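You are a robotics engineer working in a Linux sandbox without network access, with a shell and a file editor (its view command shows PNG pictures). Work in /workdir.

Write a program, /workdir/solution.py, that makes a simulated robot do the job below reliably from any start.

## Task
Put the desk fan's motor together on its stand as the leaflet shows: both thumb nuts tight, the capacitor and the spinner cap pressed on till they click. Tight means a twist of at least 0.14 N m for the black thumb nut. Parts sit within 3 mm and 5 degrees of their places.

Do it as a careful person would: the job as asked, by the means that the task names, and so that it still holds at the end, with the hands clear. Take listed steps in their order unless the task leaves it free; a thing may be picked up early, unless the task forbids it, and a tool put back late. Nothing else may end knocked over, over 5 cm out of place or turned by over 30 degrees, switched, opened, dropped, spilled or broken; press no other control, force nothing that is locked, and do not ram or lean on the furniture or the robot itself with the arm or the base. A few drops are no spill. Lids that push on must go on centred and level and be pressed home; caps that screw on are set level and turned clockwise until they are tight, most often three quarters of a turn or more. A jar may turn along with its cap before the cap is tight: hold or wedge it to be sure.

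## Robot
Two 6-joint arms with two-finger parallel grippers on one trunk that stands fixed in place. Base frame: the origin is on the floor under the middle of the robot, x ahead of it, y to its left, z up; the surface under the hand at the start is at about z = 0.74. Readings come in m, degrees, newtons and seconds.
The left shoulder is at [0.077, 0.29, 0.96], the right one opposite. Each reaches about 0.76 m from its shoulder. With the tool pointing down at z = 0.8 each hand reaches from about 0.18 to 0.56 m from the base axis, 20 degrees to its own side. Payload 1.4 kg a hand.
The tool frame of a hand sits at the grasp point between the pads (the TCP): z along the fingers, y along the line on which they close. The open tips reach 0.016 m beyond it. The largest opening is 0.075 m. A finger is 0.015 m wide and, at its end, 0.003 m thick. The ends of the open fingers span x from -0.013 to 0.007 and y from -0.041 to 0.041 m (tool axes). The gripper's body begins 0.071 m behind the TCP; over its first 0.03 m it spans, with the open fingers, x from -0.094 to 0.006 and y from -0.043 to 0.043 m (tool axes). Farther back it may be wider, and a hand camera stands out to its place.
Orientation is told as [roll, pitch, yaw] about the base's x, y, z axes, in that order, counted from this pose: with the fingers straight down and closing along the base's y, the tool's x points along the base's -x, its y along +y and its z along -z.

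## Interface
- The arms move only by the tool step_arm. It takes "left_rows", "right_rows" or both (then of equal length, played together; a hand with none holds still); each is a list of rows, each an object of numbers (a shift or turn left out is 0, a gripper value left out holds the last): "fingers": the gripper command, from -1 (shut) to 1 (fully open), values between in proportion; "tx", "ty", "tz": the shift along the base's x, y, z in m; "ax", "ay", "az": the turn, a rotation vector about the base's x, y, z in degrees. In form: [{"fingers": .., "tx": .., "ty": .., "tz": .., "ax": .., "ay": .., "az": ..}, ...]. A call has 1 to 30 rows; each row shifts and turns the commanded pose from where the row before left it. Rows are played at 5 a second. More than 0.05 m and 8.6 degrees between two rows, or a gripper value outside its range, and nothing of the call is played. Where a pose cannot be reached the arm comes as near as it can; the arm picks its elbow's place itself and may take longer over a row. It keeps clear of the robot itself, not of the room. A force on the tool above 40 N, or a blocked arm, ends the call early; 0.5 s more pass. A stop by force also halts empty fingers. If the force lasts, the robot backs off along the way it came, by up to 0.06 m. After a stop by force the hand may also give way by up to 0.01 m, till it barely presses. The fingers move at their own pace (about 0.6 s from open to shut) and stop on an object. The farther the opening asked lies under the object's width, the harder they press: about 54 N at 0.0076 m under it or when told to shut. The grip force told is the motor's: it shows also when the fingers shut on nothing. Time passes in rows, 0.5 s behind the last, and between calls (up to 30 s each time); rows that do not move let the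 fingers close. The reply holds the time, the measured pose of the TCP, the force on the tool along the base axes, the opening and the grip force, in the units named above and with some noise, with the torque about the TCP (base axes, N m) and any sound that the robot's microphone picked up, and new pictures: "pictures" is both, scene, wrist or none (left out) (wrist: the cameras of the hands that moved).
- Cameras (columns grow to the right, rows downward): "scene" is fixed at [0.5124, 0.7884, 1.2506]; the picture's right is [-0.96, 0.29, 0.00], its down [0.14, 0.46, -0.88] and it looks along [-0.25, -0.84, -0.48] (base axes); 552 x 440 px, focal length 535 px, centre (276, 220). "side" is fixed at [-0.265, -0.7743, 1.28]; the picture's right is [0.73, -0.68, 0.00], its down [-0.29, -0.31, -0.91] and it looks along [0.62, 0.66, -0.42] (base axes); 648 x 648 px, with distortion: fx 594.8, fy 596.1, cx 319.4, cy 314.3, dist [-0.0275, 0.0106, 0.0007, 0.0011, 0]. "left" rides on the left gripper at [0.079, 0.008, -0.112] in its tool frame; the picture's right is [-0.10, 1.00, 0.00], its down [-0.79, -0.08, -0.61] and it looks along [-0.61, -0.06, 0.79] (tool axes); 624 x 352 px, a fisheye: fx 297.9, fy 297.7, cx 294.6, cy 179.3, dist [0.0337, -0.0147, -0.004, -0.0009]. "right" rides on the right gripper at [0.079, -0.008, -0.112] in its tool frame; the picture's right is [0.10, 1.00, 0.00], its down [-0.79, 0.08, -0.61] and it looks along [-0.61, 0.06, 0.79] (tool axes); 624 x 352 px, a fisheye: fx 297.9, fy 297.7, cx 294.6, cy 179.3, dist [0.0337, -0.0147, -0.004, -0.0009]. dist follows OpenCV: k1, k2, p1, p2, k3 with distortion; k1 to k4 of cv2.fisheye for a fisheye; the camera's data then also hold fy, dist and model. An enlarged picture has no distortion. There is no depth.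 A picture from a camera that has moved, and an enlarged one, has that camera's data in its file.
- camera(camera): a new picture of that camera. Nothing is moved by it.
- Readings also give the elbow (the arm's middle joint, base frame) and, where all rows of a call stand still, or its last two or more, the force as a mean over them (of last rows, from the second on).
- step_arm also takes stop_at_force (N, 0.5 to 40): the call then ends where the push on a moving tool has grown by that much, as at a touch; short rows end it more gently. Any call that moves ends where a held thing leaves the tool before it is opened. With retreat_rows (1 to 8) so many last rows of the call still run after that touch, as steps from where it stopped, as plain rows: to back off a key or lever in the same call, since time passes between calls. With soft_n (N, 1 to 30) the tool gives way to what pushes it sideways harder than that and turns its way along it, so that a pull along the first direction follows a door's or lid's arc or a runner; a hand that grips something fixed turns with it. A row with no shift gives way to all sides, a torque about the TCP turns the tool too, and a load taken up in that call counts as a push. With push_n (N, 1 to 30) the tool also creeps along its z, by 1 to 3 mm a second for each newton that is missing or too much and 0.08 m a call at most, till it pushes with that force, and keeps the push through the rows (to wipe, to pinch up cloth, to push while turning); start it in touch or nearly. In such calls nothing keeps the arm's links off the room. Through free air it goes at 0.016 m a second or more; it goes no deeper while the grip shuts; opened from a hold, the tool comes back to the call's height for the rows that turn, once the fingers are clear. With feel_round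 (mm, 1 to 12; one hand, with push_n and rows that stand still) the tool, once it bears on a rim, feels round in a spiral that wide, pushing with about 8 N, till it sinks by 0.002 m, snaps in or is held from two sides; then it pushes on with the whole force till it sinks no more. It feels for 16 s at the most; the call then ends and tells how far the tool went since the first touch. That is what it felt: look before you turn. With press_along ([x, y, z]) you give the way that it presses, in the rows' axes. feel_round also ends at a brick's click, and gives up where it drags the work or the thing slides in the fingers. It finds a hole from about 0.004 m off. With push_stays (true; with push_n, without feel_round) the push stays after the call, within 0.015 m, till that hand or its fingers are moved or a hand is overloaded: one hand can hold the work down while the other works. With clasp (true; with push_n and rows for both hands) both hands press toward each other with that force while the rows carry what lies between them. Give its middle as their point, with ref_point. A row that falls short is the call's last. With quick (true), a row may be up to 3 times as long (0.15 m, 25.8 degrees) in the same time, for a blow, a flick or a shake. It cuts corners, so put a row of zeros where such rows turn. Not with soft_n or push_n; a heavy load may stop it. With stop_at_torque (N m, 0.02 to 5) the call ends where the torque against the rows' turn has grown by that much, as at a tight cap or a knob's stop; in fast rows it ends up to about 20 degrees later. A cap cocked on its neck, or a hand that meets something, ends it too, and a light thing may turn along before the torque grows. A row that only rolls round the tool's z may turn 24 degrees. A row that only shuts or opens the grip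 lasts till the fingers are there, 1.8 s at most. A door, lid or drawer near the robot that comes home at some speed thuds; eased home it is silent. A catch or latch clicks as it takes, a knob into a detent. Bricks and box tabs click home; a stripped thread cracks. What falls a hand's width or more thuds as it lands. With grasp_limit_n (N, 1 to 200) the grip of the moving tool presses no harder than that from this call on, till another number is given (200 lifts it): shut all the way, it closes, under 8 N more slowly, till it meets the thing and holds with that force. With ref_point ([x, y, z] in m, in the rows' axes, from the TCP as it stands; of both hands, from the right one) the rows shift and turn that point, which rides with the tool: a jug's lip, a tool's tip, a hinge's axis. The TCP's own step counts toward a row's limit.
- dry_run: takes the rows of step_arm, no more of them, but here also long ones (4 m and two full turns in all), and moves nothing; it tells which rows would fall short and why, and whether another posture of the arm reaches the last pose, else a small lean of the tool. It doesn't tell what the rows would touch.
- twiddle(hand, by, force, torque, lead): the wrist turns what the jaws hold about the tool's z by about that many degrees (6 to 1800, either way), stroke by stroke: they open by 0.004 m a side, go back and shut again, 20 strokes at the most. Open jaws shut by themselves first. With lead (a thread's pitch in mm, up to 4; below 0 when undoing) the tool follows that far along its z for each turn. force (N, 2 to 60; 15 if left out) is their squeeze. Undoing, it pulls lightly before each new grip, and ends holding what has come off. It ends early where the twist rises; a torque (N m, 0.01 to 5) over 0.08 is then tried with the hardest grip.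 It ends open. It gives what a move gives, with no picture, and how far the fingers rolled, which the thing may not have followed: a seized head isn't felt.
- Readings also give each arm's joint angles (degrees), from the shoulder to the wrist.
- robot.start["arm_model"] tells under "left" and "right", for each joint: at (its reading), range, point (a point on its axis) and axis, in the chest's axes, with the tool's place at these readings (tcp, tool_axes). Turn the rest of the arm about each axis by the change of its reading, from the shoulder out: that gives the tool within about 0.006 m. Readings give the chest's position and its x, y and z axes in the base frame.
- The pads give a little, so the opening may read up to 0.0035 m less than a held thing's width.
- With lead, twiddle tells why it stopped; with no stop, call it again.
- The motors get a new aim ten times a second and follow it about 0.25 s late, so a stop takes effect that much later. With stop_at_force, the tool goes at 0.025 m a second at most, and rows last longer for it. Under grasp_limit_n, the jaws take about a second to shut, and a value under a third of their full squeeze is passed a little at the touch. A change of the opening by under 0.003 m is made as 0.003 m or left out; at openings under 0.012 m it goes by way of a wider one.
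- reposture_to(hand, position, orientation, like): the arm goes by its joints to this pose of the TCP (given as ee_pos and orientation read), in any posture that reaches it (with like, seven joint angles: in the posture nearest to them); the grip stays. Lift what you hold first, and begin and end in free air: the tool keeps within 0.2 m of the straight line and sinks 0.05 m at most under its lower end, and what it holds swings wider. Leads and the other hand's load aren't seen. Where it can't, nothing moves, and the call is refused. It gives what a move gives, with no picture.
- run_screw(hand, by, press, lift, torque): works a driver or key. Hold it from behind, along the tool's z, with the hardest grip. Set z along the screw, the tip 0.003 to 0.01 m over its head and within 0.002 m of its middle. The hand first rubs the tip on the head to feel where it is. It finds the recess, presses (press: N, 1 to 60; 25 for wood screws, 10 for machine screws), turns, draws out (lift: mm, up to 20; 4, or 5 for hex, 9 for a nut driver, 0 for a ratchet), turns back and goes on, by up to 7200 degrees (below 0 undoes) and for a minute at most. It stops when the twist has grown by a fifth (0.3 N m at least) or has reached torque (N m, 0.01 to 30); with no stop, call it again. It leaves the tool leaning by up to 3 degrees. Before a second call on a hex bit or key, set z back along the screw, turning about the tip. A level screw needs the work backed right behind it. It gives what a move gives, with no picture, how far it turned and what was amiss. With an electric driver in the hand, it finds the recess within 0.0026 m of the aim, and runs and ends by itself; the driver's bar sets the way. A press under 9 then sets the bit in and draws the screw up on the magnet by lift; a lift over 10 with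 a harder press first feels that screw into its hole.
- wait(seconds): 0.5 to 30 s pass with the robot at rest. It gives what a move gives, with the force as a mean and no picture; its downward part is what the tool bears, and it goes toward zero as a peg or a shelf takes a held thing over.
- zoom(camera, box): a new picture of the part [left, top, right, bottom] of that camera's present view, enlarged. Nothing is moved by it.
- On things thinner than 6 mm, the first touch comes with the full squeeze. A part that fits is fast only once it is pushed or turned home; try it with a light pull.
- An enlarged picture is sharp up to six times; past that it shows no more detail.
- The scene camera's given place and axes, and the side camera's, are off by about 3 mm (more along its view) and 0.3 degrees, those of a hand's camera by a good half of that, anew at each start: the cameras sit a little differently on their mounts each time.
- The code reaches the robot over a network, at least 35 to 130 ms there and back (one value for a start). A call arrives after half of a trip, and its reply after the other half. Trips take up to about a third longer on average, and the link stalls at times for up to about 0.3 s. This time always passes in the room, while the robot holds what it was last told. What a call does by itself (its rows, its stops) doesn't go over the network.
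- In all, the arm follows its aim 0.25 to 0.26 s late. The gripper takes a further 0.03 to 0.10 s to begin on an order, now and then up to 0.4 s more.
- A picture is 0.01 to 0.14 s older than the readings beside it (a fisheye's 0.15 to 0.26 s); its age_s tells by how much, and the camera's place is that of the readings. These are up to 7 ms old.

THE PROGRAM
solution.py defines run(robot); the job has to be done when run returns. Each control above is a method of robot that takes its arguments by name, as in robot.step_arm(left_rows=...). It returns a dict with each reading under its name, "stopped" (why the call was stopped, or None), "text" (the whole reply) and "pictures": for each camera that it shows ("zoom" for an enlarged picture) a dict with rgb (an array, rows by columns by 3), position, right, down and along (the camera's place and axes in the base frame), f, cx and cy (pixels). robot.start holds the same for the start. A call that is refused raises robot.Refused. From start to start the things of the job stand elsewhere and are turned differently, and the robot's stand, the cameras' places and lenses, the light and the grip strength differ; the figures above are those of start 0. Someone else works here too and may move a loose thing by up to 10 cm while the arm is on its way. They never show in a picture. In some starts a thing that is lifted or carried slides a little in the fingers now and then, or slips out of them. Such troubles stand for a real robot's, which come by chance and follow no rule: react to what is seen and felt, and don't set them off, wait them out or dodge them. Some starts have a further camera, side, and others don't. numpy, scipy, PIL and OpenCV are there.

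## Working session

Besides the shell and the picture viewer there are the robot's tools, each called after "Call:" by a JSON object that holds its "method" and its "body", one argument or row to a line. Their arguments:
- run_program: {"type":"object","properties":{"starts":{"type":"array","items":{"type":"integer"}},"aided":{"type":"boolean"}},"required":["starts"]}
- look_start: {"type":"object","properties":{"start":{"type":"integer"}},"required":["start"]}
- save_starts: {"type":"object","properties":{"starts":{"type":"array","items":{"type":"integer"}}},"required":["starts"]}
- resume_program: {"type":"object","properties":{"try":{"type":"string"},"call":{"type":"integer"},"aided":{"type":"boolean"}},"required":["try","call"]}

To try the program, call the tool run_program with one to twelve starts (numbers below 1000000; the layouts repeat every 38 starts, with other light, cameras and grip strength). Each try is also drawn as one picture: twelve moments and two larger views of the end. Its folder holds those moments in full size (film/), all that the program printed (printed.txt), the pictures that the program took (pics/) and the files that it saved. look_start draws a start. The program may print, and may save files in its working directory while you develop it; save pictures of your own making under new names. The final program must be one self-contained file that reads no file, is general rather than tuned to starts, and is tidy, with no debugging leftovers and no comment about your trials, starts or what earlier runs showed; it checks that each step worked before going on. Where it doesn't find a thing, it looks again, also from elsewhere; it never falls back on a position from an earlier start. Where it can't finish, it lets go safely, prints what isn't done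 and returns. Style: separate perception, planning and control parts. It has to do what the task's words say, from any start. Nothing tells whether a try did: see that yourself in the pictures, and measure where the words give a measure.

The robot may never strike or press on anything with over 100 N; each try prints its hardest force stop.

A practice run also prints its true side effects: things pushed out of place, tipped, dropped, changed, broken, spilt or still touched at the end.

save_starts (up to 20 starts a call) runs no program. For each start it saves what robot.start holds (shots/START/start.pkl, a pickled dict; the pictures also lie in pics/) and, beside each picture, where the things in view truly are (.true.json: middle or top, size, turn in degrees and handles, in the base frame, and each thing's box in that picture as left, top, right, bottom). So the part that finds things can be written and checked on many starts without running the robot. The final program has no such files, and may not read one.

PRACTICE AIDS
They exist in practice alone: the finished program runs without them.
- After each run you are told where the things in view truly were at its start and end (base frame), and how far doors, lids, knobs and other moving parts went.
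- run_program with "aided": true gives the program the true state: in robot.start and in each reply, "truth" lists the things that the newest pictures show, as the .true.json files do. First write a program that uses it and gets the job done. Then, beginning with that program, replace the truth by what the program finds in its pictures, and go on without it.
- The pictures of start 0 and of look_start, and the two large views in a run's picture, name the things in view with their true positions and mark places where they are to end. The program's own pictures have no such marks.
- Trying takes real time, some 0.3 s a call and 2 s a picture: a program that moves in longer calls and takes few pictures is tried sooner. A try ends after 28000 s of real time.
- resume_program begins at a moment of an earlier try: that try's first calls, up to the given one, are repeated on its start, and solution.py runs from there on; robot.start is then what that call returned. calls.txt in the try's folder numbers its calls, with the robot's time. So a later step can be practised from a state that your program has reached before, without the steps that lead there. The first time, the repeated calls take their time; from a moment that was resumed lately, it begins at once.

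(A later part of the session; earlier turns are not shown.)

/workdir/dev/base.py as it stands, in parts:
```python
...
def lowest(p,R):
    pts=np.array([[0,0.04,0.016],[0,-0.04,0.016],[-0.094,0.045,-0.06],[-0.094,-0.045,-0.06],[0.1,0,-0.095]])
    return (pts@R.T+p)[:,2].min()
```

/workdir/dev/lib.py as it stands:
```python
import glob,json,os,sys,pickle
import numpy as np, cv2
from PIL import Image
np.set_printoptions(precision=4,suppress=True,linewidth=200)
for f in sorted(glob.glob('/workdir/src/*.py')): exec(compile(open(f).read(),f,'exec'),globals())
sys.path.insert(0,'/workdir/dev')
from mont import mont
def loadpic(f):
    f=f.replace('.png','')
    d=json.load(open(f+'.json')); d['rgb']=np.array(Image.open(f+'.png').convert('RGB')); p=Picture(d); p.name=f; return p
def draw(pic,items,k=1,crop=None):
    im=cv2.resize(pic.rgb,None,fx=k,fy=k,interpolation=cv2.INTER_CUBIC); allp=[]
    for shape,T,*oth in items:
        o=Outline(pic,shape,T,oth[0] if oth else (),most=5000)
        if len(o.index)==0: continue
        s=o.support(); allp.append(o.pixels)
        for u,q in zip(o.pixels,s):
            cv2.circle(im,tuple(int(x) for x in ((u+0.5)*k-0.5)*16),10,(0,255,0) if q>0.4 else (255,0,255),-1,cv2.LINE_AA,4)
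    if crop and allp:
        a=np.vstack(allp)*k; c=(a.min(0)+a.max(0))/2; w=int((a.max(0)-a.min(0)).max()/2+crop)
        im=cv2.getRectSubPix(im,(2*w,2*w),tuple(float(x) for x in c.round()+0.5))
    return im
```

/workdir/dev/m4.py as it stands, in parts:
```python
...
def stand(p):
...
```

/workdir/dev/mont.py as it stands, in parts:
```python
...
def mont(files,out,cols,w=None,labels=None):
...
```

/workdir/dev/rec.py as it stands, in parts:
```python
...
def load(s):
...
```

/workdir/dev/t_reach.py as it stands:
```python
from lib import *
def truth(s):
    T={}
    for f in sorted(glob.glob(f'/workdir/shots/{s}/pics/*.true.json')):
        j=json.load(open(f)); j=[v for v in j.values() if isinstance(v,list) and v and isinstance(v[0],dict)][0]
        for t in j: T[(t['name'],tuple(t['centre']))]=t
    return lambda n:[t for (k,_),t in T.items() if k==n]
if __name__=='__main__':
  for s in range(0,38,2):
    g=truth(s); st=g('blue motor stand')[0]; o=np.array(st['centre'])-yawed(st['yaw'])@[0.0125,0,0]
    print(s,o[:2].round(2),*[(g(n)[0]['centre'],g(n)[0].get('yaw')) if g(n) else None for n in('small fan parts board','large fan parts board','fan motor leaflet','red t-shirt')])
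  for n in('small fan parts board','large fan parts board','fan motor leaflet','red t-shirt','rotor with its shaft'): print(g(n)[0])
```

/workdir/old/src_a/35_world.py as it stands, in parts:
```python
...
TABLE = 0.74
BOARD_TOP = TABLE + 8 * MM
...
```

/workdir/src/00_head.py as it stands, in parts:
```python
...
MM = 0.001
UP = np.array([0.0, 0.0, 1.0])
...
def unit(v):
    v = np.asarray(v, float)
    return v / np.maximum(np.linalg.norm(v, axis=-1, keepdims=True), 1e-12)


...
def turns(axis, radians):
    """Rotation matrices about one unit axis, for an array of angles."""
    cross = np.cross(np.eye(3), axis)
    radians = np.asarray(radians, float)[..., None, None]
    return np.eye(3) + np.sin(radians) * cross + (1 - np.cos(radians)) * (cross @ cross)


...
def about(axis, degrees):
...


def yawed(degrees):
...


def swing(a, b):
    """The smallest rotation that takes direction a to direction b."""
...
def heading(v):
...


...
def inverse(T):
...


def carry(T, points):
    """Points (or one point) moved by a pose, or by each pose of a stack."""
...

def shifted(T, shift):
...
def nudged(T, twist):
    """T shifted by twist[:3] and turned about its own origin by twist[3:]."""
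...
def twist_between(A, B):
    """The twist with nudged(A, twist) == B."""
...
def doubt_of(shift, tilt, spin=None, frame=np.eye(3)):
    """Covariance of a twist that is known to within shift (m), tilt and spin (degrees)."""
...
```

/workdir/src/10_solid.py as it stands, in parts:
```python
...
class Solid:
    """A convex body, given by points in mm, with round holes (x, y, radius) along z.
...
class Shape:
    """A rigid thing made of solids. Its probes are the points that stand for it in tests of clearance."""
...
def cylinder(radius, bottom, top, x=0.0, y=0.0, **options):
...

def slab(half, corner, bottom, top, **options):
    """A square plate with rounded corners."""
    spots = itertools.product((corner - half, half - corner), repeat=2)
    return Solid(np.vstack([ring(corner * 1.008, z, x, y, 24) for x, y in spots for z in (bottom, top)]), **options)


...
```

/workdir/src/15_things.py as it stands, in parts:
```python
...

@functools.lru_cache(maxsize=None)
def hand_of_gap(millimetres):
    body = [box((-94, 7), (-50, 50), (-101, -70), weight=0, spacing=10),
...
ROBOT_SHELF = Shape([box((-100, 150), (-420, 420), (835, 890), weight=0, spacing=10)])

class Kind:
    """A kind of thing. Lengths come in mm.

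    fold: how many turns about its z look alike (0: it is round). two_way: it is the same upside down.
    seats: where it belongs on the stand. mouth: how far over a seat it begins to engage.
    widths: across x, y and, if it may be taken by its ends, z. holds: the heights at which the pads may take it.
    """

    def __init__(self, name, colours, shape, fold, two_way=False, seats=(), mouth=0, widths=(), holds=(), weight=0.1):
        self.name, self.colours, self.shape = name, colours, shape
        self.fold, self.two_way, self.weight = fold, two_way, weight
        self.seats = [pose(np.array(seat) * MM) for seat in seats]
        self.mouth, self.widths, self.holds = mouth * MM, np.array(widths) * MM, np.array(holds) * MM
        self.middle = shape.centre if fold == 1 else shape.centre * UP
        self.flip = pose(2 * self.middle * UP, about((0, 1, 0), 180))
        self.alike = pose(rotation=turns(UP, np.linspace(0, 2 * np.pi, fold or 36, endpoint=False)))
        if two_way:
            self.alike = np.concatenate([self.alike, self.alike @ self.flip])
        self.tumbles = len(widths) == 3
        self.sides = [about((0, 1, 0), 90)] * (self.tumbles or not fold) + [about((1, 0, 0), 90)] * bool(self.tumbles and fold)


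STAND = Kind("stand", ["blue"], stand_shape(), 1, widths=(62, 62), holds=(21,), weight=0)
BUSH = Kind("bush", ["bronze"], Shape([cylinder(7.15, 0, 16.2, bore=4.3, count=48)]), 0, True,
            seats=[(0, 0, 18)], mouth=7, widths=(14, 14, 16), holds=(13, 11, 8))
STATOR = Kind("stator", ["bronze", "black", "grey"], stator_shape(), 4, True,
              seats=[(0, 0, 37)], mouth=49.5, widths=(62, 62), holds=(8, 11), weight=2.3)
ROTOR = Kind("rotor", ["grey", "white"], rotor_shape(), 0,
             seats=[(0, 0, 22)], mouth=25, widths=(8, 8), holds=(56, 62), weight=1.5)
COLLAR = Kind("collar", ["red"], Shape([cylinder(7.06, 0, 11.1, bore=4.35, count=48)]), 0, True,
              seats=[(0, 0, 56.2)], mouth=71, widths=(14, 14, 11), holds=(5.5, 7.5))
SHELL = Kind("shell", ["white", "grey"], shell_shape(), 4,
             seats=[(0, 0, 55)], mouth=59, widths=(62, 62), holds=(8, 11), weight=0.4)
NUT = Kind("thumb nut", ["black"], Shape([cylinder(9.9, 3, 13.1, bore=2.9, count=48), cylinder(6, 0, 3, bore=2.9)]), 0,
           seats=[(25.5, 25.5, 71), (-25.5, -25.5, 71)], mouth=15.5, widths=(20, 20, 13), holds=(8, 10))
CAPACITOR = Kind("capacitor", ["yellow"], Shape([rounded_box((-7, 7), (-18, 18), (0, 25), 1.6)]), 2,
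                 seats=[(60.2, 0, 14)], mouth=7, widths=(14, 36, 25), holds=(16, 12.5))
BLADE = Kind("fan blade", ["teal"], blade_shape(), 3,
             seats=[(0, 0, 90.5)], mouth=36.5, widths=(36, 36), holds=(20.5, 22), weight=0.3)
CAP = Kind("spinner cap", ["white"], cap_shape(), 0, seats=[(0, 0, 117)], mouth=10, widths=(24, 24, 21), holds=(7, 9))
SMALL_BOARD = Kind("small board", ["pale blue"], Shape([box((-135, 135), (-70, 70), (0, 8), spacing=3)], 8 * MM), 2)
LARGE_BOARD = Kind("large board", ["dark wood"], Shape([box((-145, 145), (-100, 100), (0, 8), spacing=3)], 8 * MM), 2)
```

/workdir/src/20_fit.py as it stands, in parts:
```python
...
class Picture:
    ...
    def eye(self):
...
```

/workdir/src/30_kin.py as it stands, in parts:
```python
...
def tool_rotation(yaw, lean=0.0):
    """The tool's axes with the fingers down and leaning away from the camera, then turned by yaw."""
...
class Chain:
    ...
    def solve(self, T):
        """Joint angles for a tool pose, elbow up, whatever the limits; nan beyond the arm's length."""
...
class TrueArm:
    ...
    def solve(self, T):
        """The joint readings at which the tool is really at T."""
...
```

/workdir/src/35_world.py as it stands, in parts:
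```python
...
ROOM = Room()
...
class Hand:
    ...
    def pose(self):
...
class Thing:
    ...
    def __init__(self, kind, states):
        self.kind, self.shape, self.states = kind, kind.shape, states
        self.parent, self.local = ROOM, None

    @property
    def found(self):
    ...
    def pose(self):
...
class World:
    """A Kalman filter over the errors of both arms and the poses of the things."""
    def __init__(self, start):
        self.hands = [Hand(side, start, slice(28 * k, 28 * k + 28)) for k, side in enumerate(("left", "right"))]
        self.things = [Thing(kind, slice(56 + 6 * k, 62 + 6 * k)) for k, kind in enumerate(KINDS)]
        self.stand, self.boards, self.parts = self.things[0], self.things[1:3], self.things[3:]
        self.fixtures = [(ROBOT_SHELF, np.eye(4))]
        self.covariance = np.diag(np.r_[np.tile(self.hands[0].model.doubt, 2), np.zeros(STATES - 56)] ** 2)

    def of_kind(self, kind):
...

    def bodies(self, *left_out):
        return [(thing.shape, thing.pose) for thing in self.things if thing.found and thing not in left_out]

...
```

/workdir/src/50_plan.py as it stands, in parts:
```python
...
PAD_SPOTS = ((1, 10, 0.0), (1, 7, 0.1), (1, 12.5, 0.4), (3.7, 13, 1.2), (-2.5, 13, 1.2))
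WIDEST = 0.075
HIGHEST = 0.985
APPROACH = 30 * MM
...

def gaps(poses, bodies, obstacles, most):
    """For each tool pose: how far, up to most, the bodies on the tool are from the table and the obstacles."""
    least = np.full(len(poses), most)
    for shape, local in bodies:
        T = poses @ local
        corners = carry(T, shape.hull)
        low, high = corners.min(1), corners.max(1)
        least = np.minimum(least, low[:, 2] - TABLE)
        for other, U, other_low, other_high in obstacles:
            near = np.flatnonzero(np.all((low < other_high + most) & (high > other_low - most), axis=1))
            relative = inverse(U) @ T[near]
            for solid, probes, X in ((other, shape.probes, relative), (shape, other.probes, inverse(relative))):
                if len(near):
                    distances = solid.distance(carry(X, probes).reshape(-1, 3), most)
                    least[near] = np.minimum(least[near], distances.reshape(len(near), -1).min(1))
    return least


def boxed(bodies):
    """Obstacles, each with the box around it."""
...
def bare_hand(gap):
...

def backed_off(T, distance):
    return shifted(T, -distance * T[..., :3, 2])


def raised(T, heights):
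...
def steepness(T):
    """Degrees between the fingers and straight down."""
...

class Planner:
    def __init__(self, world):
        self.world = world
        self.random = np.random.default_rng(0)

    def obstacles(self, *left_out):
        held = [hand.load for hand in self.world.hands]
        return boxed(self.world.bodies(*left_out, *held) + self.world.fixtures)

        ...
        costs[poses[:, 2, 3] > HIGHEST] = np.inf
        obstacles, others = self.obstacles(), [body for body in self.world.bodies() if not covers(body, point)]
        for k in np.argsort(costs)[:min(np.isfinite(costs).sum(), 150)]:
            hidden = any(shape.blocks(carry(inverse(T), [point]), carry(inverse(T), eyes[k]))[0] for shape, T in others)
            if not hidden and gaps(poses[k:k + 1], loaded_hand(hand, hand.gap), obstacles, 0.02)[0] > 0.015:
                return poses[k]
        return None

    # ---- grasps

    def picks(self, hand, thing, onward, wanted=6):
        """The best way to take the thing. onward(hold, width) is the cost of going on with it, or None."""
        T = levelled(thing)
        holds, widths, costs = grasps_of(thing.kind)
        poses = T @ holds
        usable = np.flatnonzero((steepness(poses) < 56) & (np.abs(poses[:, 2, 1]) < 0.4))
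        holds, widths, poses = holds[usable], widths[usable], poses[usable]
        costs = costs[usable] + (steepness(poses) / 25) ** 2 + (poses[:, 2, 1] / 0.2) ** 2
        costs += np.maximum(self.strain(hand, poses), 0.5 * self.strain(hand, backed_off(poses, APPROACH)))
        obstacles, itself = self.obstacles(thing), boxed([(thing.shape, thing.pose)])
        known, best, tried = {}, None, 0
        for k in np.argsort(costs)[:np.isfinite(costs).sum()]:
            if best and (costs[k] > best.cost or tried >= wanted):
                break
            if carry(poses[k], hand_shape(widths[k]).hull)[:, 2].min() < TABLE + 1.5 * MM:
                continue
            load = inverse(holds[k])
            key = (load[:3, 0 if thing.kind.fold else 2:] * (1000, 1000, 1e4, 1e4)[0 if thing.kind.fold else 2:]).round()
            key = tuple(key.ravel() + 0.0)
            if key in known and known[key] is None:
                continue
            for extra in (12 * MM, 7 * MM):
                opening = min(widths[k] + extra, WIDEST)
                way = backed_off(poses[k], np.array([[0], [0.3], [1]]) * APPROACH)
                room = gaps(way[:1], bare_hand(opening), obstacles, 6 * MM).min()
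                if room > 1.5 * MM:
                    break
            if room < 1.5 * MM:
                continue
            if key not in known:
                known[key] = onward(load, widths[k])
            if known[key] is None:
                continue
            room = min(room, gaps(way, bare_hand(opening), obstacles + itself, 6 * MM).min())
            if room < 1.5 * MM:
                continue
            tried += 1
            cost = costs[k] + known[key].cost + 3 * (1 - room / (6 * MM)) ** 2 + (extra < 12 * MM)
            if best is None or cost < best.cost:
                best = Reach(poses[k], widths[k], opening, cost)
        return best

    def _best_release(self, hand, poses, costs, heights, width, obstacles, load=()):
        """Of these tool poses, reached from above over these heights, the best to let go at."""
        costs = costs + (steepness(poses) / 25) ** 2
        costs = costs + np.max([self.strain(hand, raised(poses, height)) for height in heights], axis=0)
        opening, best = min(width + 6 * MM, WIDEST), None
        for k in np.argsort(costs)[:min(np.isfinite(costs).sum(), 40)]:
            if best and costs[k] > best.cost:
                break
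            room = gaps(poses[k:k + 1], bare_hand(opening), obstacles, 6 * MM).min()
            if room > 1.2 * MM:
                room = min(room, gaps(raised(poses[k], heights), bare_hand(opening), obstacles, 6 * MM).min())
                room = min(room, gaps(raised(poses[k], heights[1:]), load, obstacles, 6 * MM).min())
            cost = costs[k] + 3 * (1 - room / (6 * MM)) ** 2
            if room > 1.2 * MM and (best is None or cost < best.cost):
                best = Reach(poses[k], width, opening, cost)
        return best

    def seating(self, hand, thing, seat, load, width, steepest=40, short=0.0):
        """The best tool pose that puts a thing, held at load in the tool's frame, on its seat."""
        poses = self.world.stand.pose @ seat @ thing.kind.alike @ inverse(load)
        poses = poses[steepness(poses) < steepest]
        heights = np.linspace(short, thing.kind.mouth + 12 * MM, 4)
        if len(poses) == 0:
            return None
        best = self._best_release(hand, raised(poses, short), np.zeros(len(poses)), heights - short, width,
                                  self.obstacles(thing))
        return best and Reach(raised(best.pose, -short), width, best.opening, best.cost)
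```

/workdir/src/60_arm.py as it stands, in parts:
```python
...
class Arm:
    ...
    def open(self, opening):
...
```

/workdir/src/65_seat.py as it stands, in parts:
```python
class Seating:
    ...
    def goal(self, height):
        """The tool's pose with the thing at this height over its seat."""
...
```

```bash
cd /workdir; cp -r src old/src_b; python3 - <<'E'
s=open('/workdir/src/50_plan.py').read()
s=s.replace('''def gaps(poses, bodies, obstacles, most):
    """For each tool pose: how far, up to most, the bodies on the tool are from the table and the obstacles."""''','''def gaps(poses, bodies, obstacles, most, floor=TABLE):
    """For each tool pose: how far, up to most, the bodies on the tool are from the floor and the obstacles."""''').replace("low[:, 2] - TABLE)","low[:, 2] - floor)")
s=s.replace('''def backed_off(T, distance):
    return shifted(T, -distance * T[..., :3, 2])
''','''def drawn_out(T, distance):
    """The tool raised in such a way that the open fingers slide off what is between them."""
    across = T[:3, 1]
    return shifted(T, distance * unit(UP - across * across[2]))
''')
i=s.index('@functools.lru_cache(maxsize=None)\ndef grasps_of'); j=s.index('class Planner')
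s=s[:i]+'''def lowest(shape, poses):
    return carry(poses, shape.hull)[..., 2].min(-1)


def footprint(kind):
    """The radius that a thing takes up on the table."""
    return np.linalg.norm((kind.shape.hull - kind.middle)[:, :3 if kind.sides else 2], axis=1).max()


def turned_about(T, point, rotation):
    return pose(point, rotation) @ pose(-np.asarray(point)) @ T


class Holds:
    """Ways to grip a thing: the tool's poses in its frame, by direction (rows) and by the place of the pads."""

    def __init__(self, poses, widths, costs):
        self.poses, self.widths, self.costs = np.array(poses), np.array(widths), np.array(costs)

    @staticmethod
    @functools.lru_cache(maxsize=None)
    def of(kind):
        """All holds on a kind, but for those that its symmetry gives."""
        leans = np.arange(-180, 180, 5)
        yaws = np.arange(0, 360 // kind.fold, 15 if kind.fold == 3 else 90) if kind.fold else [0]
        ways = [(way, kind.widths[int(yaw % 180 == 0)], kind.holds, 0.0) for yaw in yaws for way in tool_rotation(yaw, leans)]
        if kind.tumbles:
            ways += [(about((1, 0, 0), side) @ way, kind.widths[2], np.full_like(kind.holds, kind.middle[2]), 2.0)
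                     for side in (90, -90) for way in tool_rotation(0, leans if kind.fold else [0])]
        spots = list(itertools.product(range(len(kind.holds)), PAD_SPOTS))
        return Holds([[pose(heights[rank] * UP - way @ (x, 0, z) * MM, way) for rank, (x, z, _) in spots]
                      for way, _, heights, _ in ways], [width for _, width, _, _ in ways],
                     [[way[3] + 0.3 * rank + spot[2] for rank, spot in spots] for way in ways])


class Options:
    """The costs of the tool's poses for each hold (rows) at each place of a thing (columns).

    The room round a pose is slow to work out, so only the poses that promise most are probed.
    """

    def __init__(self, planner, hand, thing, holds, goal, rows=True):
        self.planner, self.holds, self.goal = planner, holds, goal
        poses = goal.places[None] @ holds.poses[:, :1]
        steep, askew = steepness(poses), np.abs(poses[..., 2, 1])
        usable = (steep < goal.steepest) & (askew < 0.45) & np.reshape(rows, (-1, 1))
        costs = np.full(usable.shape, np.inf)
        costs[usable] = (steep[usable] / 25) ** 2 + (askew[usable] / 0.2) ** 2 + np.maximum(
            planner.strain(hand, poses[usable]), 0.7 * planner.strain(hand, raised(poses[usable], goal.rise)))
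        way, place = np.nonzero(np.isfinite(costs + goal.costs))
        ends = np.array([(5.5, 0, 16), (-3.3, 0, 16), (-94, 0, -70), (88, 0, -105)]) * MM
        heights = np.einsum("nj,nvkj->nvk", goal.places[place, 2, :3], carry(holds.poses, ends)[way]).min(2)
        heights += (goal.places[:, 2, 3] - lowest(thing.shape, goal.places))[place, None]
        heights -= (askew[way, place] * (holds.widths[way] / 2 + 6 * MM))[:, None]
        low = np.where(heights > 1.2 * MM, 2 * np.maximum(1 - heights / (3.5 * MM), 0) ** 2, np.inf)
        self.costs = np.full((*holds.costs.shape, len(goal.places)), np.inf, np.float32)
        self.costs[way, :, place] = (costs + goal.costs)[way, place][:, None] + low
        self.costs = self.costs.reshape(-1, len(goal.places))
        self.openings = np.zeros(self.costs.shape, np.float32)
        self.boards = boxed([(board.shape, board.pose) for board in planner.world.boards])
        self.obstacles = planner.obstacles(*planner.world.boards, *([] if goal.taking else [thing]))

    def hoped(self):
        return self.costs.min(1)

    def known(self):
        return np.where(self.openings > 0, self.costs, np.inf)

    def probe(self, other_costs, scatter):
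        """Works out the room at the poses that are cheapest together with the other costs of their holds."""
        totals = np.where(self.openings > 0, np.inf, self.costs + other_costs[:, None]).ravel()
        chosen = np.flatnonzero(np.isfinite(totals))
        chosen = chosen[np.argsort(totals[chosen] + scatter * self.planner.random.normal(size=len(chosen)))[:60]]
        rows, columns = np.unravel_index(chosen, self.costs.shape)
        widths = self.holds.widths[rows // self.holds.costs.shape[1]]
        for width in np.unique(widths):
            at = rows[widths == width], columns[widths == width]
            poses = self.goal.places[at[1]] @ self.holds.poses.reshape(-1, 4, 4)[at[0]]
            clear = gaps(poses, bare_hand(width)[:1], self.boards, 2 * MM) > MM
            best = np.full(len(poses), np.inf)
            self.openings[at] = width
            for extra in (12 * MM, 7 * MM) if self.goal.taking else (6 * MM,):
                opening, open_to = min(width + extra, WIDEST), np.flatnonzero(clear & (best > 1))
                room = gaps(poses[open_to], bare_hand(opening), self.obstacles, 6 * MM, 0.0)
                room[gaps(poses[open_to], bare_hand(opening)[:1], self.boards, 2 * MM) < MM] = 0
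                cost = np.where(room > 1.3 * MM, 4 * (1 - room / (6 * MM)) ** 2 + (extra == 7 * MM) / 2, np.inf)
                better = open_to[cost < best[open_to]]
                self.openings[at[0][better], at[1][better]] = opening
                best[open_to] = np.minimum(best[open_to], cost)
            self.costs[at] += best

    def best(self, row):
        column = self.known()[row].argmin()
        return Reach(self.goal.places[column], self.holds.poses.reshape(-1, 4, 4)[row],
                     self.holds.widths[row // self.holds.costs.shape[1]], float(self.openings[row, column]))


class Goal:
    """Places for a thing, each with a cost. The tool comes down on them from rise above, no steeper than steepest."""

    def __init__(self, places, costs=0.0, steepest=56, rise=APPROACH, taking=False):
        self.places, self.costs = np.array(places).reshape(-1, 4, 4), costs
        self.steepest, self.rise, self.taking = steepest, rise, taking


class Reach:
    """A thing's place, the tool's pose in its frame, the width there and the opening of the fingers round it."""

    def __init__(self, place, hold, width, opening):
        self.place, self.hold, self.width, self.opening = place, hold, width, opening
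        self.pose = place @ hold


'''+s[j:]
i=s.index('    # ---- grasps')
s=s[:i]+'''    # ---- grasps

    def _cheapest(self, holds, tables):
        """The hold that is cheapest over all these options, as its cost and a reach for each; None if none is clear."""
        own = holds.costs.ravel()
        for trial in range(40):
            for k, table in enumerate(tables):
                costs = [other.known().min(1) for other in tables[:k]] + [other.hoped() for other in tables[k + 1:]]
                table.probe(own + sum(costs), 0.2 + 0.12 * trial)
            totals = own + sum(table.known().min(1) for table in tables)
            if totals.min() <= (own + sum(table.hoped() for table in tables)).min() + 0.3 + 0.25 * trial:
                break
        row = totals.argmin()
        return (totals[row], *[table.best(row) for table in tables]) if np.isfinite(totals[row]) else None

    def transfer(self, hand, thing, goal):
        """The cost of the best way for a hand to take a thing to the goal, the grasp and the release; or None."""
        holds = Holds.of(thing.kind)
        take = Options(self, hand, thing, holds, Goal(thing.pose @ thing.kind.alike, taking=True))
        rows = np.isfinite(take.hoped()).reshape(holds.costs.shape).any(1)
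        return self._cheapest(holds, [take, Options(self, hand, thing, holds, goal, rows)]) if rows.any() else None

    def release(self, hand, width, goal):
        """The best way to bring what the hand holds to the goal, or None."""
        holds = Holds([[inverse(hand.load.local)]], [width], [[0.0]])
        found = self._cheapest(holds, [Options(self, hand, hand.load, holds, goal)])
        return found and found[1]

    # ---- goals

    def seat(self, thing, seat, steepest, short):
        """The thing on its seat, or short of it, any way round that will do."""
        kind = thing.kind
        ways = pose(rotation=turns(UP, np.radians(np.arange(0, 360, 10)))) if kind is BLADE else kind.alike
        return Goal(raised(self.world.stand.pose @ seat @ ways, short), 0.0, steepest, kind.mouth + 14 * MM - short)

    def spots(self, hand, thing, count=4):
        """Free points on the boards or between them at a good distance from the hand's base, with their costs."""
        world, radius = self.world, footprint(thing.kind)
        small, large = (board.centre for board in world.boards)
        points = np.array([(x, y, TABLE) for x in small[0] + np.arange(-0.13, 0.11, 0.012)
                           for y in np.arange(large[1] - 0.07, small[1] + 0.045, 0.012)])
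        costs = ((np.linalg.norm((points - hand.base)[:, :2], axis=1) - 0.36) / 0.04) ** 2
        for board in world.boards:
            outside = (np.abs(carry(inverse(board.pose), points)) - board.shape.hull.max(0))[:, :2].max(1)
            costs[np.abs(outside) < min(radius, 0.03) + 10 * MM] = np.inf
            points[outside < 0, 2] = BOARD_TOP
        for other in [world.stand] + world.loose_parts(thing):
            room = np.linalg.norm((points - other.centre)[:, :2], axis=1) - radius - footprint(other.kind)
            costs += np.where(room > 15 * MM, (8 if other.kind.mouth < 20 * MM else 12) * np.maximum(1 - room / 0.07, 0) ** 2, np.inf)
        found = []
        while len(found) < count and np.isfinite(costs.min()):
            found.append((points[costs.argmin()], costs.min()))
            costs[np.linalg.norm(points - found[-1][0], axis=1) < 0.05] = np.inf
        return found

    def set_down(self, hand, thing, upright):
        """The thing on a free spot: on its foot, or so near to it that it drops on it; or else on its side."""
        kind = thing.kind
        if not upright:
            ways = [(about((0, 1, 0), side * degrees), cost) for side in (1, -1) for degrees, cost in ((90, 0), (103, 3))]
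        elif kind.tumbles:
            axes = [(0, 1, 0), (1, 0, 0)][:1 + bool(kind.fold)]
            ways = [(about(axis, degrees), (degrees / 9) ** 2) for axis in axes for degrees in (0, 8, -8, 16, -16)]
        else:
            ways = [(np.eye(3), 0.0)]
        places, costs = [], []
        for (point, spot_cost), (way, way_cost), yaw in itertools.product(self.spots(hand, thing), ways, range(0, 360, 20)):
            T = pose(point - yawed(yaw) @ way @ kind.middle, yawed(yaw) @ way)
            places.append(raised(T, point[2] - lowest(kind.shape, T)))
            away = T[:3, 2] @ unit((point - hand.base) * (1, 1, 0))
            costs.append(spot_cost + way_cost + (0 if upright else 3 * abs(away) + 5 * max(away, 0)))
        return Goal(places, np.array(costs), rise=APPROACH)

    def site_cost(self, T):
        """How awkward it is to work on the stand at these poses."""
        left, right = self.world.hands

        def beyond(hand, seat):
            span = np.linalg.norm((carry(T, seat[:3, 3]) - hand.base)[..., :2], axis=-1)
            return (np.maximum(span - 0.42, 0) / 0.035) ** 2 + (np.maximum(0.28 - span, 0) / 0.03) ** 2

        costs = 1.5 * beyond(left, CAP.seats[0]) + beyond(right, SHELL.seats[0]) + 0.5 * beyond(left, CAPACITOR.seats[0])
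        for seat in NUT.seats:
            costs += 0.2 * beyond(left, seat) + 0.5 * np.minimum(beyond(left, seat), beyond(right, seat))
        for part in self.world.loose_parts():
            room = np.linalg.norm((carry(T, STAND.middle) - part.centre)[..., :2], axis=-1) - footprint(part.kind)
            costs += 4 * np.maximum(1 - (room - 0.07) / 0.06, 0) ** 2
        return costs

    def sites(self):
        """The stand at the better places to which it can be slid; None if it stands well enough."""
        world, here = self.world, self.world.stand.pose
        yaw, near = heading(here[:3, 0]), world.workplace[0, 0] + 0.035
        places = np.array([pose((x, y, TABLE), yawed(yaw + by)) for x in near + np.arange(0.055, 0.24, 0.015)
                           for y in np.arange(-0.09, 0.1, 0.015) for by in range(-75, 76, 15)])
        places = places[carry(places, STAND.shape.hull)[..., 0].min(1) > near]
        twists = np.array([twist_between(here, T) for T in places])
        costs = self.site_cost(places) + 1.0 + np.linalg.norm(twists[:, :3], axis=1) / 0.15 + (twists[:, 5] / 1.0) ** 2
        obstacles, plate, found = self.obstacles(world.stand), [(STAND.shape, np.eye(4))], []
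        needed = np.minimum(0.9 * gaps(here[None], plate, obstacles, 0.02, 0.0) + np.linspace(0, 0.03, 7), 15 * MM)
        for k in np.argsort(costs)[:min(np.sum(costs < self.site_cost(here)), 200)]:
            way = np.array([nudged(here, share * twists[k]) for share in np.linspace(0, 1, 7)])
            if len(found) < 25 and np.all(gaps(way, plate, obstacles, 0.02, 0.0) >= needed):
                found.append(k)
        return Goal(places[found], 3 * costs[found], 40) if found else None

    def stroke(self, hand, nut, opening):
        """The tool's poses along the longest clockwise turn round a nut that is clear and in easy reach."""
        rotations = tool_rotation(np.arange(360, -360, -7.5))
        poses = pose(nut.centre * (1, 1, 0) + (nut.pose[2, 3] + 8.5 * MM) * UP - rotations @ PAD, rotations)
        low = raised(poses[:48], -nut.local[2, 3] + NUT.seats[0][2, 3])
        room = np.tile(gaps(low, bare_hand(opening), self.obstacles(nut), 6 * MM), 2)
        strain = np.maximum(self.strain(hand, poses), self.strain(hand, raised(poses, APPROACH)))
        costs = np.where(room > 2.5 * MM, strain + 3 * (1 - room / (6 * MM)) ** 2, np.inf)
        with np.errstate(invalid="ignore"):
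            smooth = np.abs(np.diff(hand.model.solve(poses), axis=0)).max(1) < 0.4
        arcs = [(costs[k:k + count].max() + 100 / count, poses[k:k + count])
                for k in range(48) for count in range(5, 21) if smooth[k:k + count - 1].all()]
        return min(arcs, key=lambda arc: arc[0], default=(np.inf, None))
'''
s=s.replace("WIDEST = 0.075\n","PAD = np.array([1, 0, 10]) * MM\nWIDEST = 0.075\n")
open('/workdir/src/50_plan.py','w').write(s)

s=open('/workdir/src/35_world.py').read()
s=s.replace('''        self.parent, self.local = ROOM, None
''','''        self.parent, self.local = ROOM, None
        self.fitted = False
''')
s=s.replace('''        self.fixtures = [(ROBOT_SHELF, np.eye(4))]
''','''        self.workplace = np.array([(0.25, -0.55), (0.68, 0.5)])
        self.keep_out, self.fixtures = [(UNKNOWN_TABLE, np.eye(4))], [(ROBOT_SHELF, np.eye(4))]
''')
s=s.replace('''    def bodies(self, *left_out):''','''    def loose_parts(self, *left_out):
        return [part for part in self.parts if part.found and part.parent is ROOM and part not in left_out]

    def mark_out(self):
        """Sets the workplace round the boards. Behind them stand the leaflet and things that are not part of the job."""
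        small, large = (board.centre for board in self.boards)
        self.workplace = np.array([(small[0] - 0.195, large[1] - 0.22), (small[0] + 0.18, small[1] + 0.12)])
        self.fixtures += [(shape, pose(small * (1, 1, 0))) for shape in BEHIND_THE_BOARDS]

    def bodies(self, *left_out):''')
open('/workdir/src/35_world.py','w').write(s)
s=open('/workdir/src/15_things.py').read()
s=s.replace('''

class Kind:''','''
UNKNOWN_TABLE = Shape([ramp([(150, 740), (150, 865), (520, 865), (580, 1020), (900, 1020), (900, 740)], -700, 500)], 50 * MM)
BEHIND_THE_BOARDS = (Shape([ramp([(145, 740), (250, 1015), (450, 1015), (450, 740)], -590, -90)], 50 * MM),
                     Shape([ramp([(170, 740), (178, 775), (265, 860), (450, 860), (450, 740)], -90, 250)], 50 * MM))
SOCKET = Shape([cylinder(12, 0, 17, weight=0, count=12)])


class Kind:''')
open('/workdir/src/15_things.py','w').write(s)
s=open('/workdir/src/10_solid.py').read()
s=s.replace('''def slab(''','''def ramp(section, low, high):
    """A solid that only stands in the way, from its (x, z) section and its ends in y."""
    return Solid([(x, y, z) for x, z in section for y in (low, high)], weight=0, spacing=50)


def slab(''')
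open('/workdir/src/10_solid.py','w').write(s)
s=open('/workdir/src/50_plan.py').read()
s=s.replace("self.world.fixtures)","self.world.fixtures + self.world.keep_out)")
open('/workdir/src/50_plan.py','w').write(s)
E
cat > dev/t_plan.py <<'E'
from lib import *
from t_reach import truth
import time
NAMES={STAND:'blue motor stand',SMALL_BOARD:'small fan parts board',LARGE_BOARD:'large fan parts board',BUSH:'bronze bush',STATOR:'wound stator',ROTOR:'rotor with its shaft',COLLAR:'red fibre collar',SHELL:'front motor shell',NUT:'black thumb nut',CAPACITOR:'yellow run capacitor',BLADE:'teal fan blade',CAP:'white spinner cap'}
def setup(s,seed=0):
    st=pickle.load(open(f'/workdir/shots/{s}/start.pkl','rb')); w=World(st); g=truth(s); rng=np.random.default_rng(seed+s)
    for kind,n in NAMES.items():
        for th,t in zip(w.of_kind(kind),g(n)):
            R=yawed(t.get('yaw',0)+(90 if 'board' in n else 0)); c=np.array(t['centre']); tilt=t.get('tilt',0)
            if tilt>2:
                b=min(w.boards,key=lambda b:np.linalg.norm(b.centre-c)); l=carry(inverse(b.pose),c); d=np.abs(l[:2])-b.shape.hull.max(0)[:2]; k=d.argmax(); out=b.pose[:3,k]*np.sign(l[k])
                if kind is CAPACITOR: R=R@about((0,1,0),tilt*rng.choice([-1,1]))
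                elif tilt>60: R=yawed(rng.uniform(0,360))@about((0,1,0),tilt)
                else: R=about(np.cross(UP,out),tilt)@R
            T=pose(c-R@kind.shape.centre,R)
            if not kind.seats: T[2,3]=TABLE
            elif lowest(kind.shape,T)<TABLE: T[2,3]+=TABLE-lowest(kind.shape,T)
            w.place(th,ROOM,T,doubt_of(.001,1))
    w.mark_out(); w.keep_out=[]
    return w
def one(s):
    w=setup(s); P=Planner(w); out='%2d '%s; t0=time.time(); c0=float(P.site_cost(w.stand.pose)); g=P.sites()
    if g:
        r=[P.transfer(h,w.stand,g) for h in w.hands]; r=[x for x in r if x]
        if r:
            c,a,b=min(r,key=lambda x:x[0]); tw=twist_between(w.stand.pose,b.place); out+='drag %.0fmm %.0fd l%.0f '%(np.linalg.norm(tw[:3])*1000,np.degrees(tw[5]),steepness(a.pose)); w.stand.local=b.place
        else: out+='NODRAG '
    out+='site %.0f>%.1f (%.1fs)|'%(c0,P.site_cost(w.stand.pose),time.time()-t0); nuts=0
    for th in w.parts:
        if not th.found: out+=' %s?'%th.kind.name[:3]; continue
        seat=th.kind.seats[nuts if th.kind is NUT else 0]; nuts+=th.kind is NUT; short=6*MM*(th.kind in(COLLAR,NUT)); out+=' '+th.kind.name.split()[-1][:5]+':'; t0=time.time()
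        hands=sorted(w.hands,key=lambda h:np.linalg.norm(h.base-th.centre))
        for k in range(4):
            r=None
            for tag,mk in (('S',lambda h:P.seat(th,seat,33,short)),('U',lambda h:th.kind is not ROTOR and P.set_down(h,th,True)),('T',lambda h:P.seat(th,seat,47,short)),('L',lambda h:th.kind.sides and P.set_down(h,th,False))):
                for h in hands:
                    g=mk(h); r=g and P.transfer(h,th,g)
                    if r: break
                if r: break
            if not r: out+='FAIL'; break
            out+='%s%s%.0f'%(tag,'' if h is hands[0] else '*',r[0])
            if tag in 'ST': break
            T=r[2].place; T=turned_about(T,carry(T,th.kind.middle),swing(T[:3,2],UP)) if tag=='U' else T; th.local=T
        if time.time()-t0>5: out+='(%.0fs)'%(time.time()-t0)
        w.place(th,w.stand,w.stand.pose@seat,doubt_of(.001,1))
        if th.kind is NUT:
            c,arc=min((P.stroke(h,th,.028) for h in w.hands),key=lambda x:x[0]); out+='a%s'%(7.5*(len(arc)-1) if np.isfinite(c) else 'FAIL')
    return out
if __name__=='__main__':
    from multiprocessing import Pool
    for o in Pool(2).imap(one,[int(x) for x in sys.argv[1:]] or range(38)): print(o,flush=True)
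E
export OMP_NUM_THREADS=1; time python3 dev/t_plan.py 0 6
```

```text
 0 drag 58mm 0d l5 site 5>0.1 (1.9s)| bush:S2 stato:S1 rotor:S0 colla:U8S1 shell:S4 nut:S0aFAIL nut:S0aFAIL capac:S1 blade:S1 cap:S4
 6 drag 59mm 0d l5 site 5>0.0 (2.0s)| bush:L3U9S2 stato:S0 rotor:S0 colla:S1 shell:S3 nut:S0aFAIL nut:S0aFAIL capac:L3U7S1 blade:S1 cap:S1
real	0m14.897s
user	0m23.158s
sys	0m0.582s
```

```bash
cd /workdir; python3 - <<'E'
s=open('/workdir/src/50_plan.py').read()
s=s.replace("self.obstacles(nut), 6 * MM), 2)","self.obstacles(nut, *self.world.of_kind(SHELL)), 6 * MM), 2)")
open('/workdir/src/50_plan.py','w').write(s)
E
export OMP_NUM_THREADS=1; time python3 dev/t_plan.py | sed 's/ bush/bu/; s/stato/st/; s/rotor/ro/; s/colla/co/; s/shell/sh/; s/capac/C/; s/blade/bl/; s/nut/n/g'
```

```text
 0 drag 58mm 0d l5 site 5>0.1 (1.9s)|bu:S2 st:S1 ro:S0 co:U8S1 sh:S4 n:S0a120.0 n:S0a135.0 C:S1 bl:S1 cap:S4
 1 drag 114mm -0d l5 site 10>0.1 (2.0s)|bu:S2 st:S0 ro:S0 co:FAIL sh:S3 n:S0a135.0 n:S0a45.0 C:S1 bl:S1 cap:L5U7S1
 2 drag 141mm -15d l5 site 29>0.1 (0.9s)|bu:S2 st:S0 ro:S0 co:S1 sh:S1 n:S1a82.5 n:S0a127.5 C:U7S1 bl:S1 cap:S1
 3 drag 141mm 15d l10 site 66>8.1 (0.8s)|bu:S4 st:S1 ro:S2 co:S1 sh:S1 n:S0a105.0 n:S0a90.0 C:U7S1 bl:S2 cap:S1
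 4 drag 125mm -15d l25 site 78>8.5 (0.9s)|bu:S2 st:S1 ro:S2 co:S1 sh:S1 n:S0a37.5 n:U11S0a30.0 C:U9S1 bl:S2 cap:U6S1
 5 drag 99mm 0d l5 site 9>0.2 (1.0s)|bu:U7S2 st:S0 ro:S0 co:S1 sh:S3 n:S2a135.0 n:S0a37.5 C:U8S1 bl:S1 cap:S1
 6 drag 59mm 0d l5 site 5>0.0 (1.3s)|bu:L3U9S2 st:S0 ro:S0 co:S1 sh:S3 n:S0a135.0 n:S0a127.5 C:L3U7S1 bl:S1 cap:S1
 7 drag 105mm 45d l0 site 58>8.3 (1.0s)|bu:S2 st:S1 ro:S2 co:S4 sh:S2 n:S0a105.0 n:S0a82.5 C:U8S1 bl:S2 cap:S1
 8 drag 117mm 15d l5 site 23>0.0 (1.1s)|bu:S2 st:S0 ro:S0 co:S1 sh:S3 n:U7S0a60.0 n:S0a135.0 C:L1U7S6 bl:S1 cap:U3S1
 9 site 54>54.3 (1.2s)|bu:S3 st:U0S*1 ro:S1 co:S2 sh:U1S*2 n:S1aFAIL n:S1aFAIL C:U7S2 bl:U1U1U1U1(5s) cap:S2
10 drag 128mm 30d l5 site 51>1.4 (1.1s)|bu:S2 st:S0 ro:S0 co:S1 sh:S1 n:S1a90.0 n:S0a105.0 C:L3U8S0 bl:S1 cap:S1
11 drag 133mm -75d l10 site 43>0.7 (1.1s)|bu:S3 st:S0 ro:S0 co:S1 sh:S1 n:S0a90.0 n:S0a97.5 C:U8S1 bl:S1 cap:S1
12 drag 91mm 0d l5 site 7>0.0 (1.0s)|bu:S2 st:S0 ro:S0 co:S1 sh:S0 n:S2a97.5 n:S3a142.5 C:U7S2 bl:S1 cap:S1
13 drag 128mm 30d l25 site 77>10.1 (0.8s)|bu:S5 st:S1 ro:S2 co:S3 sh:S2 n:S1aFAIL n:S0a30.0 C:U8S1 bl:S2 cap:S1
14 drag 114mm 0d l5 site 26>0.1 (1.0s)|bu:S2 st:S0 ro:S0 co:S1 sh:S0 n:S0a135.0 n:S0a127.5 C:U7S1 bl:S1 cap:S2
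15 site 77>76.7 (1.4s)|bu:U7S6 st:S0 ro:T4 co:U1S*1 sh:S0 n:U1S*0a142.5 n:S5aFAIL C:U7S*5 bl:S1 cap:S*5
16 drag 151mm -15d l5 site 58>2.1 (0.8s)|bu:S3 st:S0 ro:S0 co:S3 sh:S1 n:S1a82.5 n:S1a112.5 C:L2U9S1 bl:S1 cap:S1
17 drag 124mm 0d l5 site 14>0.0 (1.2s)|bu:S2 st:S0 ro:S0 co:S1 sh:S1 n:S0a112.5 n:S0a127.5 C:L1U7S1 bl:S1 cap:S1
18 drag 130mm 15d l10 site 45>2.1 (1.2s)|bu:L7U11S2 st:S0 ro:S0 co:S1 sh:S1 n:S1a97.5 n:S0a90.0 C:U8S0 bl:S1 cap:S1
19 drag 136mm 0d l5 site 19>0.0 (0.9s)|bu:U11S2 st:S0 ro:S0 co:S1 sh:S1 n:S0a105.0 n:S0a127.5 C:U8S2 bl:S1 cap:S1
20 site 12>11.5 (1.2s)|bu:U13S2 st:S1 ro:S0 co:S1 sh:U3U1U1U1 n:S0a90.0 n:U4S0a37.5 C:U8S2 bl:S2 cap:S1
21 drag 126mm -30d l25 site 75>6.9 (0.8s)|bu:FAIL st:S1 ro:S2 co:S3 sh:S2 n:S0a60.0 n:U8S1a82.5 C:U8S1 bl:S1 cap:S2
22 drag 147mm 0d l25 site 99>9.0 (0.8s)|bu:S6 st:S1 ro:S2 co:S2 sh:S2 n:S1a30.0 n:S0a37.5 C:U7S1 bl:S2 cap:S1
23 drag 169mm -30d l30 site 120>6.9 (0.6s)|bu:S5 st:S1 ro:S2 co:S1 sh:S1 n:S0a60.0 n:S1a67.5 C:U12S1 bl:S1 cap:S1
24 site 33>32.6 (1.2s)|bu:S2 st:S1 ro:S1 co:S2 sh:S1 n:S2a37.5 n:S1a37.5 C:U11S3 bl:S2 cap:S2
25 drag 102mm 15d l5 site 10>0.1 (1.2s)|bu:S2 st:S0 ro:S0 co:S1 sh:S1 n:S0a105.0 n:S0a97.5 C:U7S0 bl:S1 cap:S1
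26 drag 142mm 0d l5 site 25>0.0 (1.2s)|bu:S2 st:S0 ro:S0 co:S1 sh:S1 n:S0a120.0 n:S0a135.0 C:U7S1 bl:S1 cap:S3
27 drag 176mm 45d l5 site 41>1.2 (1.3s)|bu:S2 st:S0 ro:S0 co:U9S1 sh:S1 n:S1a97.5 n:S0a97.5 C:U7S0 bl:S1 cap:S1
28 drag 154mm 0d l20 site 113>11.5 (1.1s)|bu:S4 st:S0 ro:S2 co:U14S1 sh:S1 n:S1a75.0 n:S0a82.5 C:U10S1 bl:S1 cap:S1
29 drag 153mm 45d l15 site 96>8.8 (0.9s)|bu:S2 st:S0 ro:S2 co:U11S1 sh:S1 n:S0a105.0 n:S0a82.5 C:L4U9S1 bl:S2 cap:S1
30 drag 128mm -15d l5 site 32>1.8 (1.0s)|bu:S2 st:S1 ro:S0 co:S1 sh:S1 n:S1a90.0 n:S0a127.5 C:S1 bl:S1 cap:S1
31 drag 112mm -30d l5 site 15>0.2 (1.2s)|bu:S2 st:S0 ro:S0 co:S1 sh:S1 n:S0a127.5 n:S0a90.0 C:U7S0 bl:S1 cap:S1
32 site 74>73.7 (1.7s)|bu:S5 st:S1 ro:S3 co:S6 sh:S3 n:S2aFAIL n:S6a45.0 C:U8U0U0U0(6s) bl:S2 cap:S6
33 site 93>92.9 (1.5s)|bu:S3 st:S*2 ro:S2 co:S3 sh:U0S*3 n:S4aFAIL n:S1aFAIL C:U7U0U0U0(7s) bl:U1U1U1U1(5s) cap:S3
34 site 16>16.2 (1.4s)|bu:S2 st:S0 ro:S0 co:S1 sh:S1 n:S3a52.5 n:S1a45.0 C:U0U0U0U0(8s) bl:S1 cap:L8U7S1
35 drag 119mm -15d l5 site 18>0.1 (1.1s)|bu:S2 st:S1 ro:S0 co:S1 sh:S1 n:S0a112.5 n:S0a135.0 C:U3S2 bl:S1 cap:S2
36 site 65>65.0 (1.2s)|bu:S4 st:S2 ro:S2 co:S4 sh:S4 n:S3aFAIL n:S3aFAIL C:S2 bl:S4 cap:S4
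37 drag 122mm 0d l15 site 48>2.4 (1.2s)|bu:S2 st:S1 ro:S0 co:S1 sh:S1 n:S0a97.5 n:U9S0a90.0 C:U7S2 bl:S1 cap:S1
real	2m39.465s
user	5m2.883s
sys	0m3.779s
```

```bash
cd /workdir; cat > dev/t_map.py <<'E'
from t_plan import *
def chart(w,k=700):
    im=np.full((int(.62*k),int(1.15*k),3),255,np.uint8); f=lambda P:np.c_[(.55-P[:,1])*k,(.78-P[:,0])*k].round().astype(np.int32)
    for (shape,T),c in [(b,(255,200,200)) for b in w.fixtures[1:]]+[((t.shape,t.pose),{1:(0,60,255),2:(200,200,200)}.get(t.kind.fold,(0,0,0)) if not t.kind.seats else {BUSH:(255,128,0),COLLAR:(255,0,0),CAPACITOR:(200,200,0),BLADE:(0,200,170),CAP:(200,0,200),NUT:(0,0,0)}.get(t.kind,(100,100,100))) for t in w.things[1:3]+w.things[:1]+w.things[3:] if t.found]:
        for s in shape.solids: cv2.fillConvexPoly(im,cv2.convexHull(f(carry(T,s.corners))),c)
    cv2.circle(im,tuple(f(carry(w.stand.pose,[(.06,0,0)]))[0].tolist()),5,(255,255,0),-1); cv2.circle(im,tuple(f(carry(w.stand.pose,[(.0255,.0255,0)]))[0].tolist()),3,(255,255,255),-1); cv2.circle(im,tuple(f(carry(w.stand.pose,[(-.0255,-.0255,0)]))[0].tolist()),3,(255,255,255),-1)
    for h in w.hands: cv2.circle(im,tuple(f(h.base[None])[0].tolist()),int(.45*k),(0,150,0),1)
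    return im
if __name__=='__main__':
    S=[int(x) for x in sys.argv[1:]]; mont([chart(setup(s),520) for s in S],'/workdir/v/a.png',3,None,[str(s) for s in S])
E
python3 dev/t_map.py 9 15 20 24 32 33 34 36 1 21 13 22
```

```text
(no output)
```

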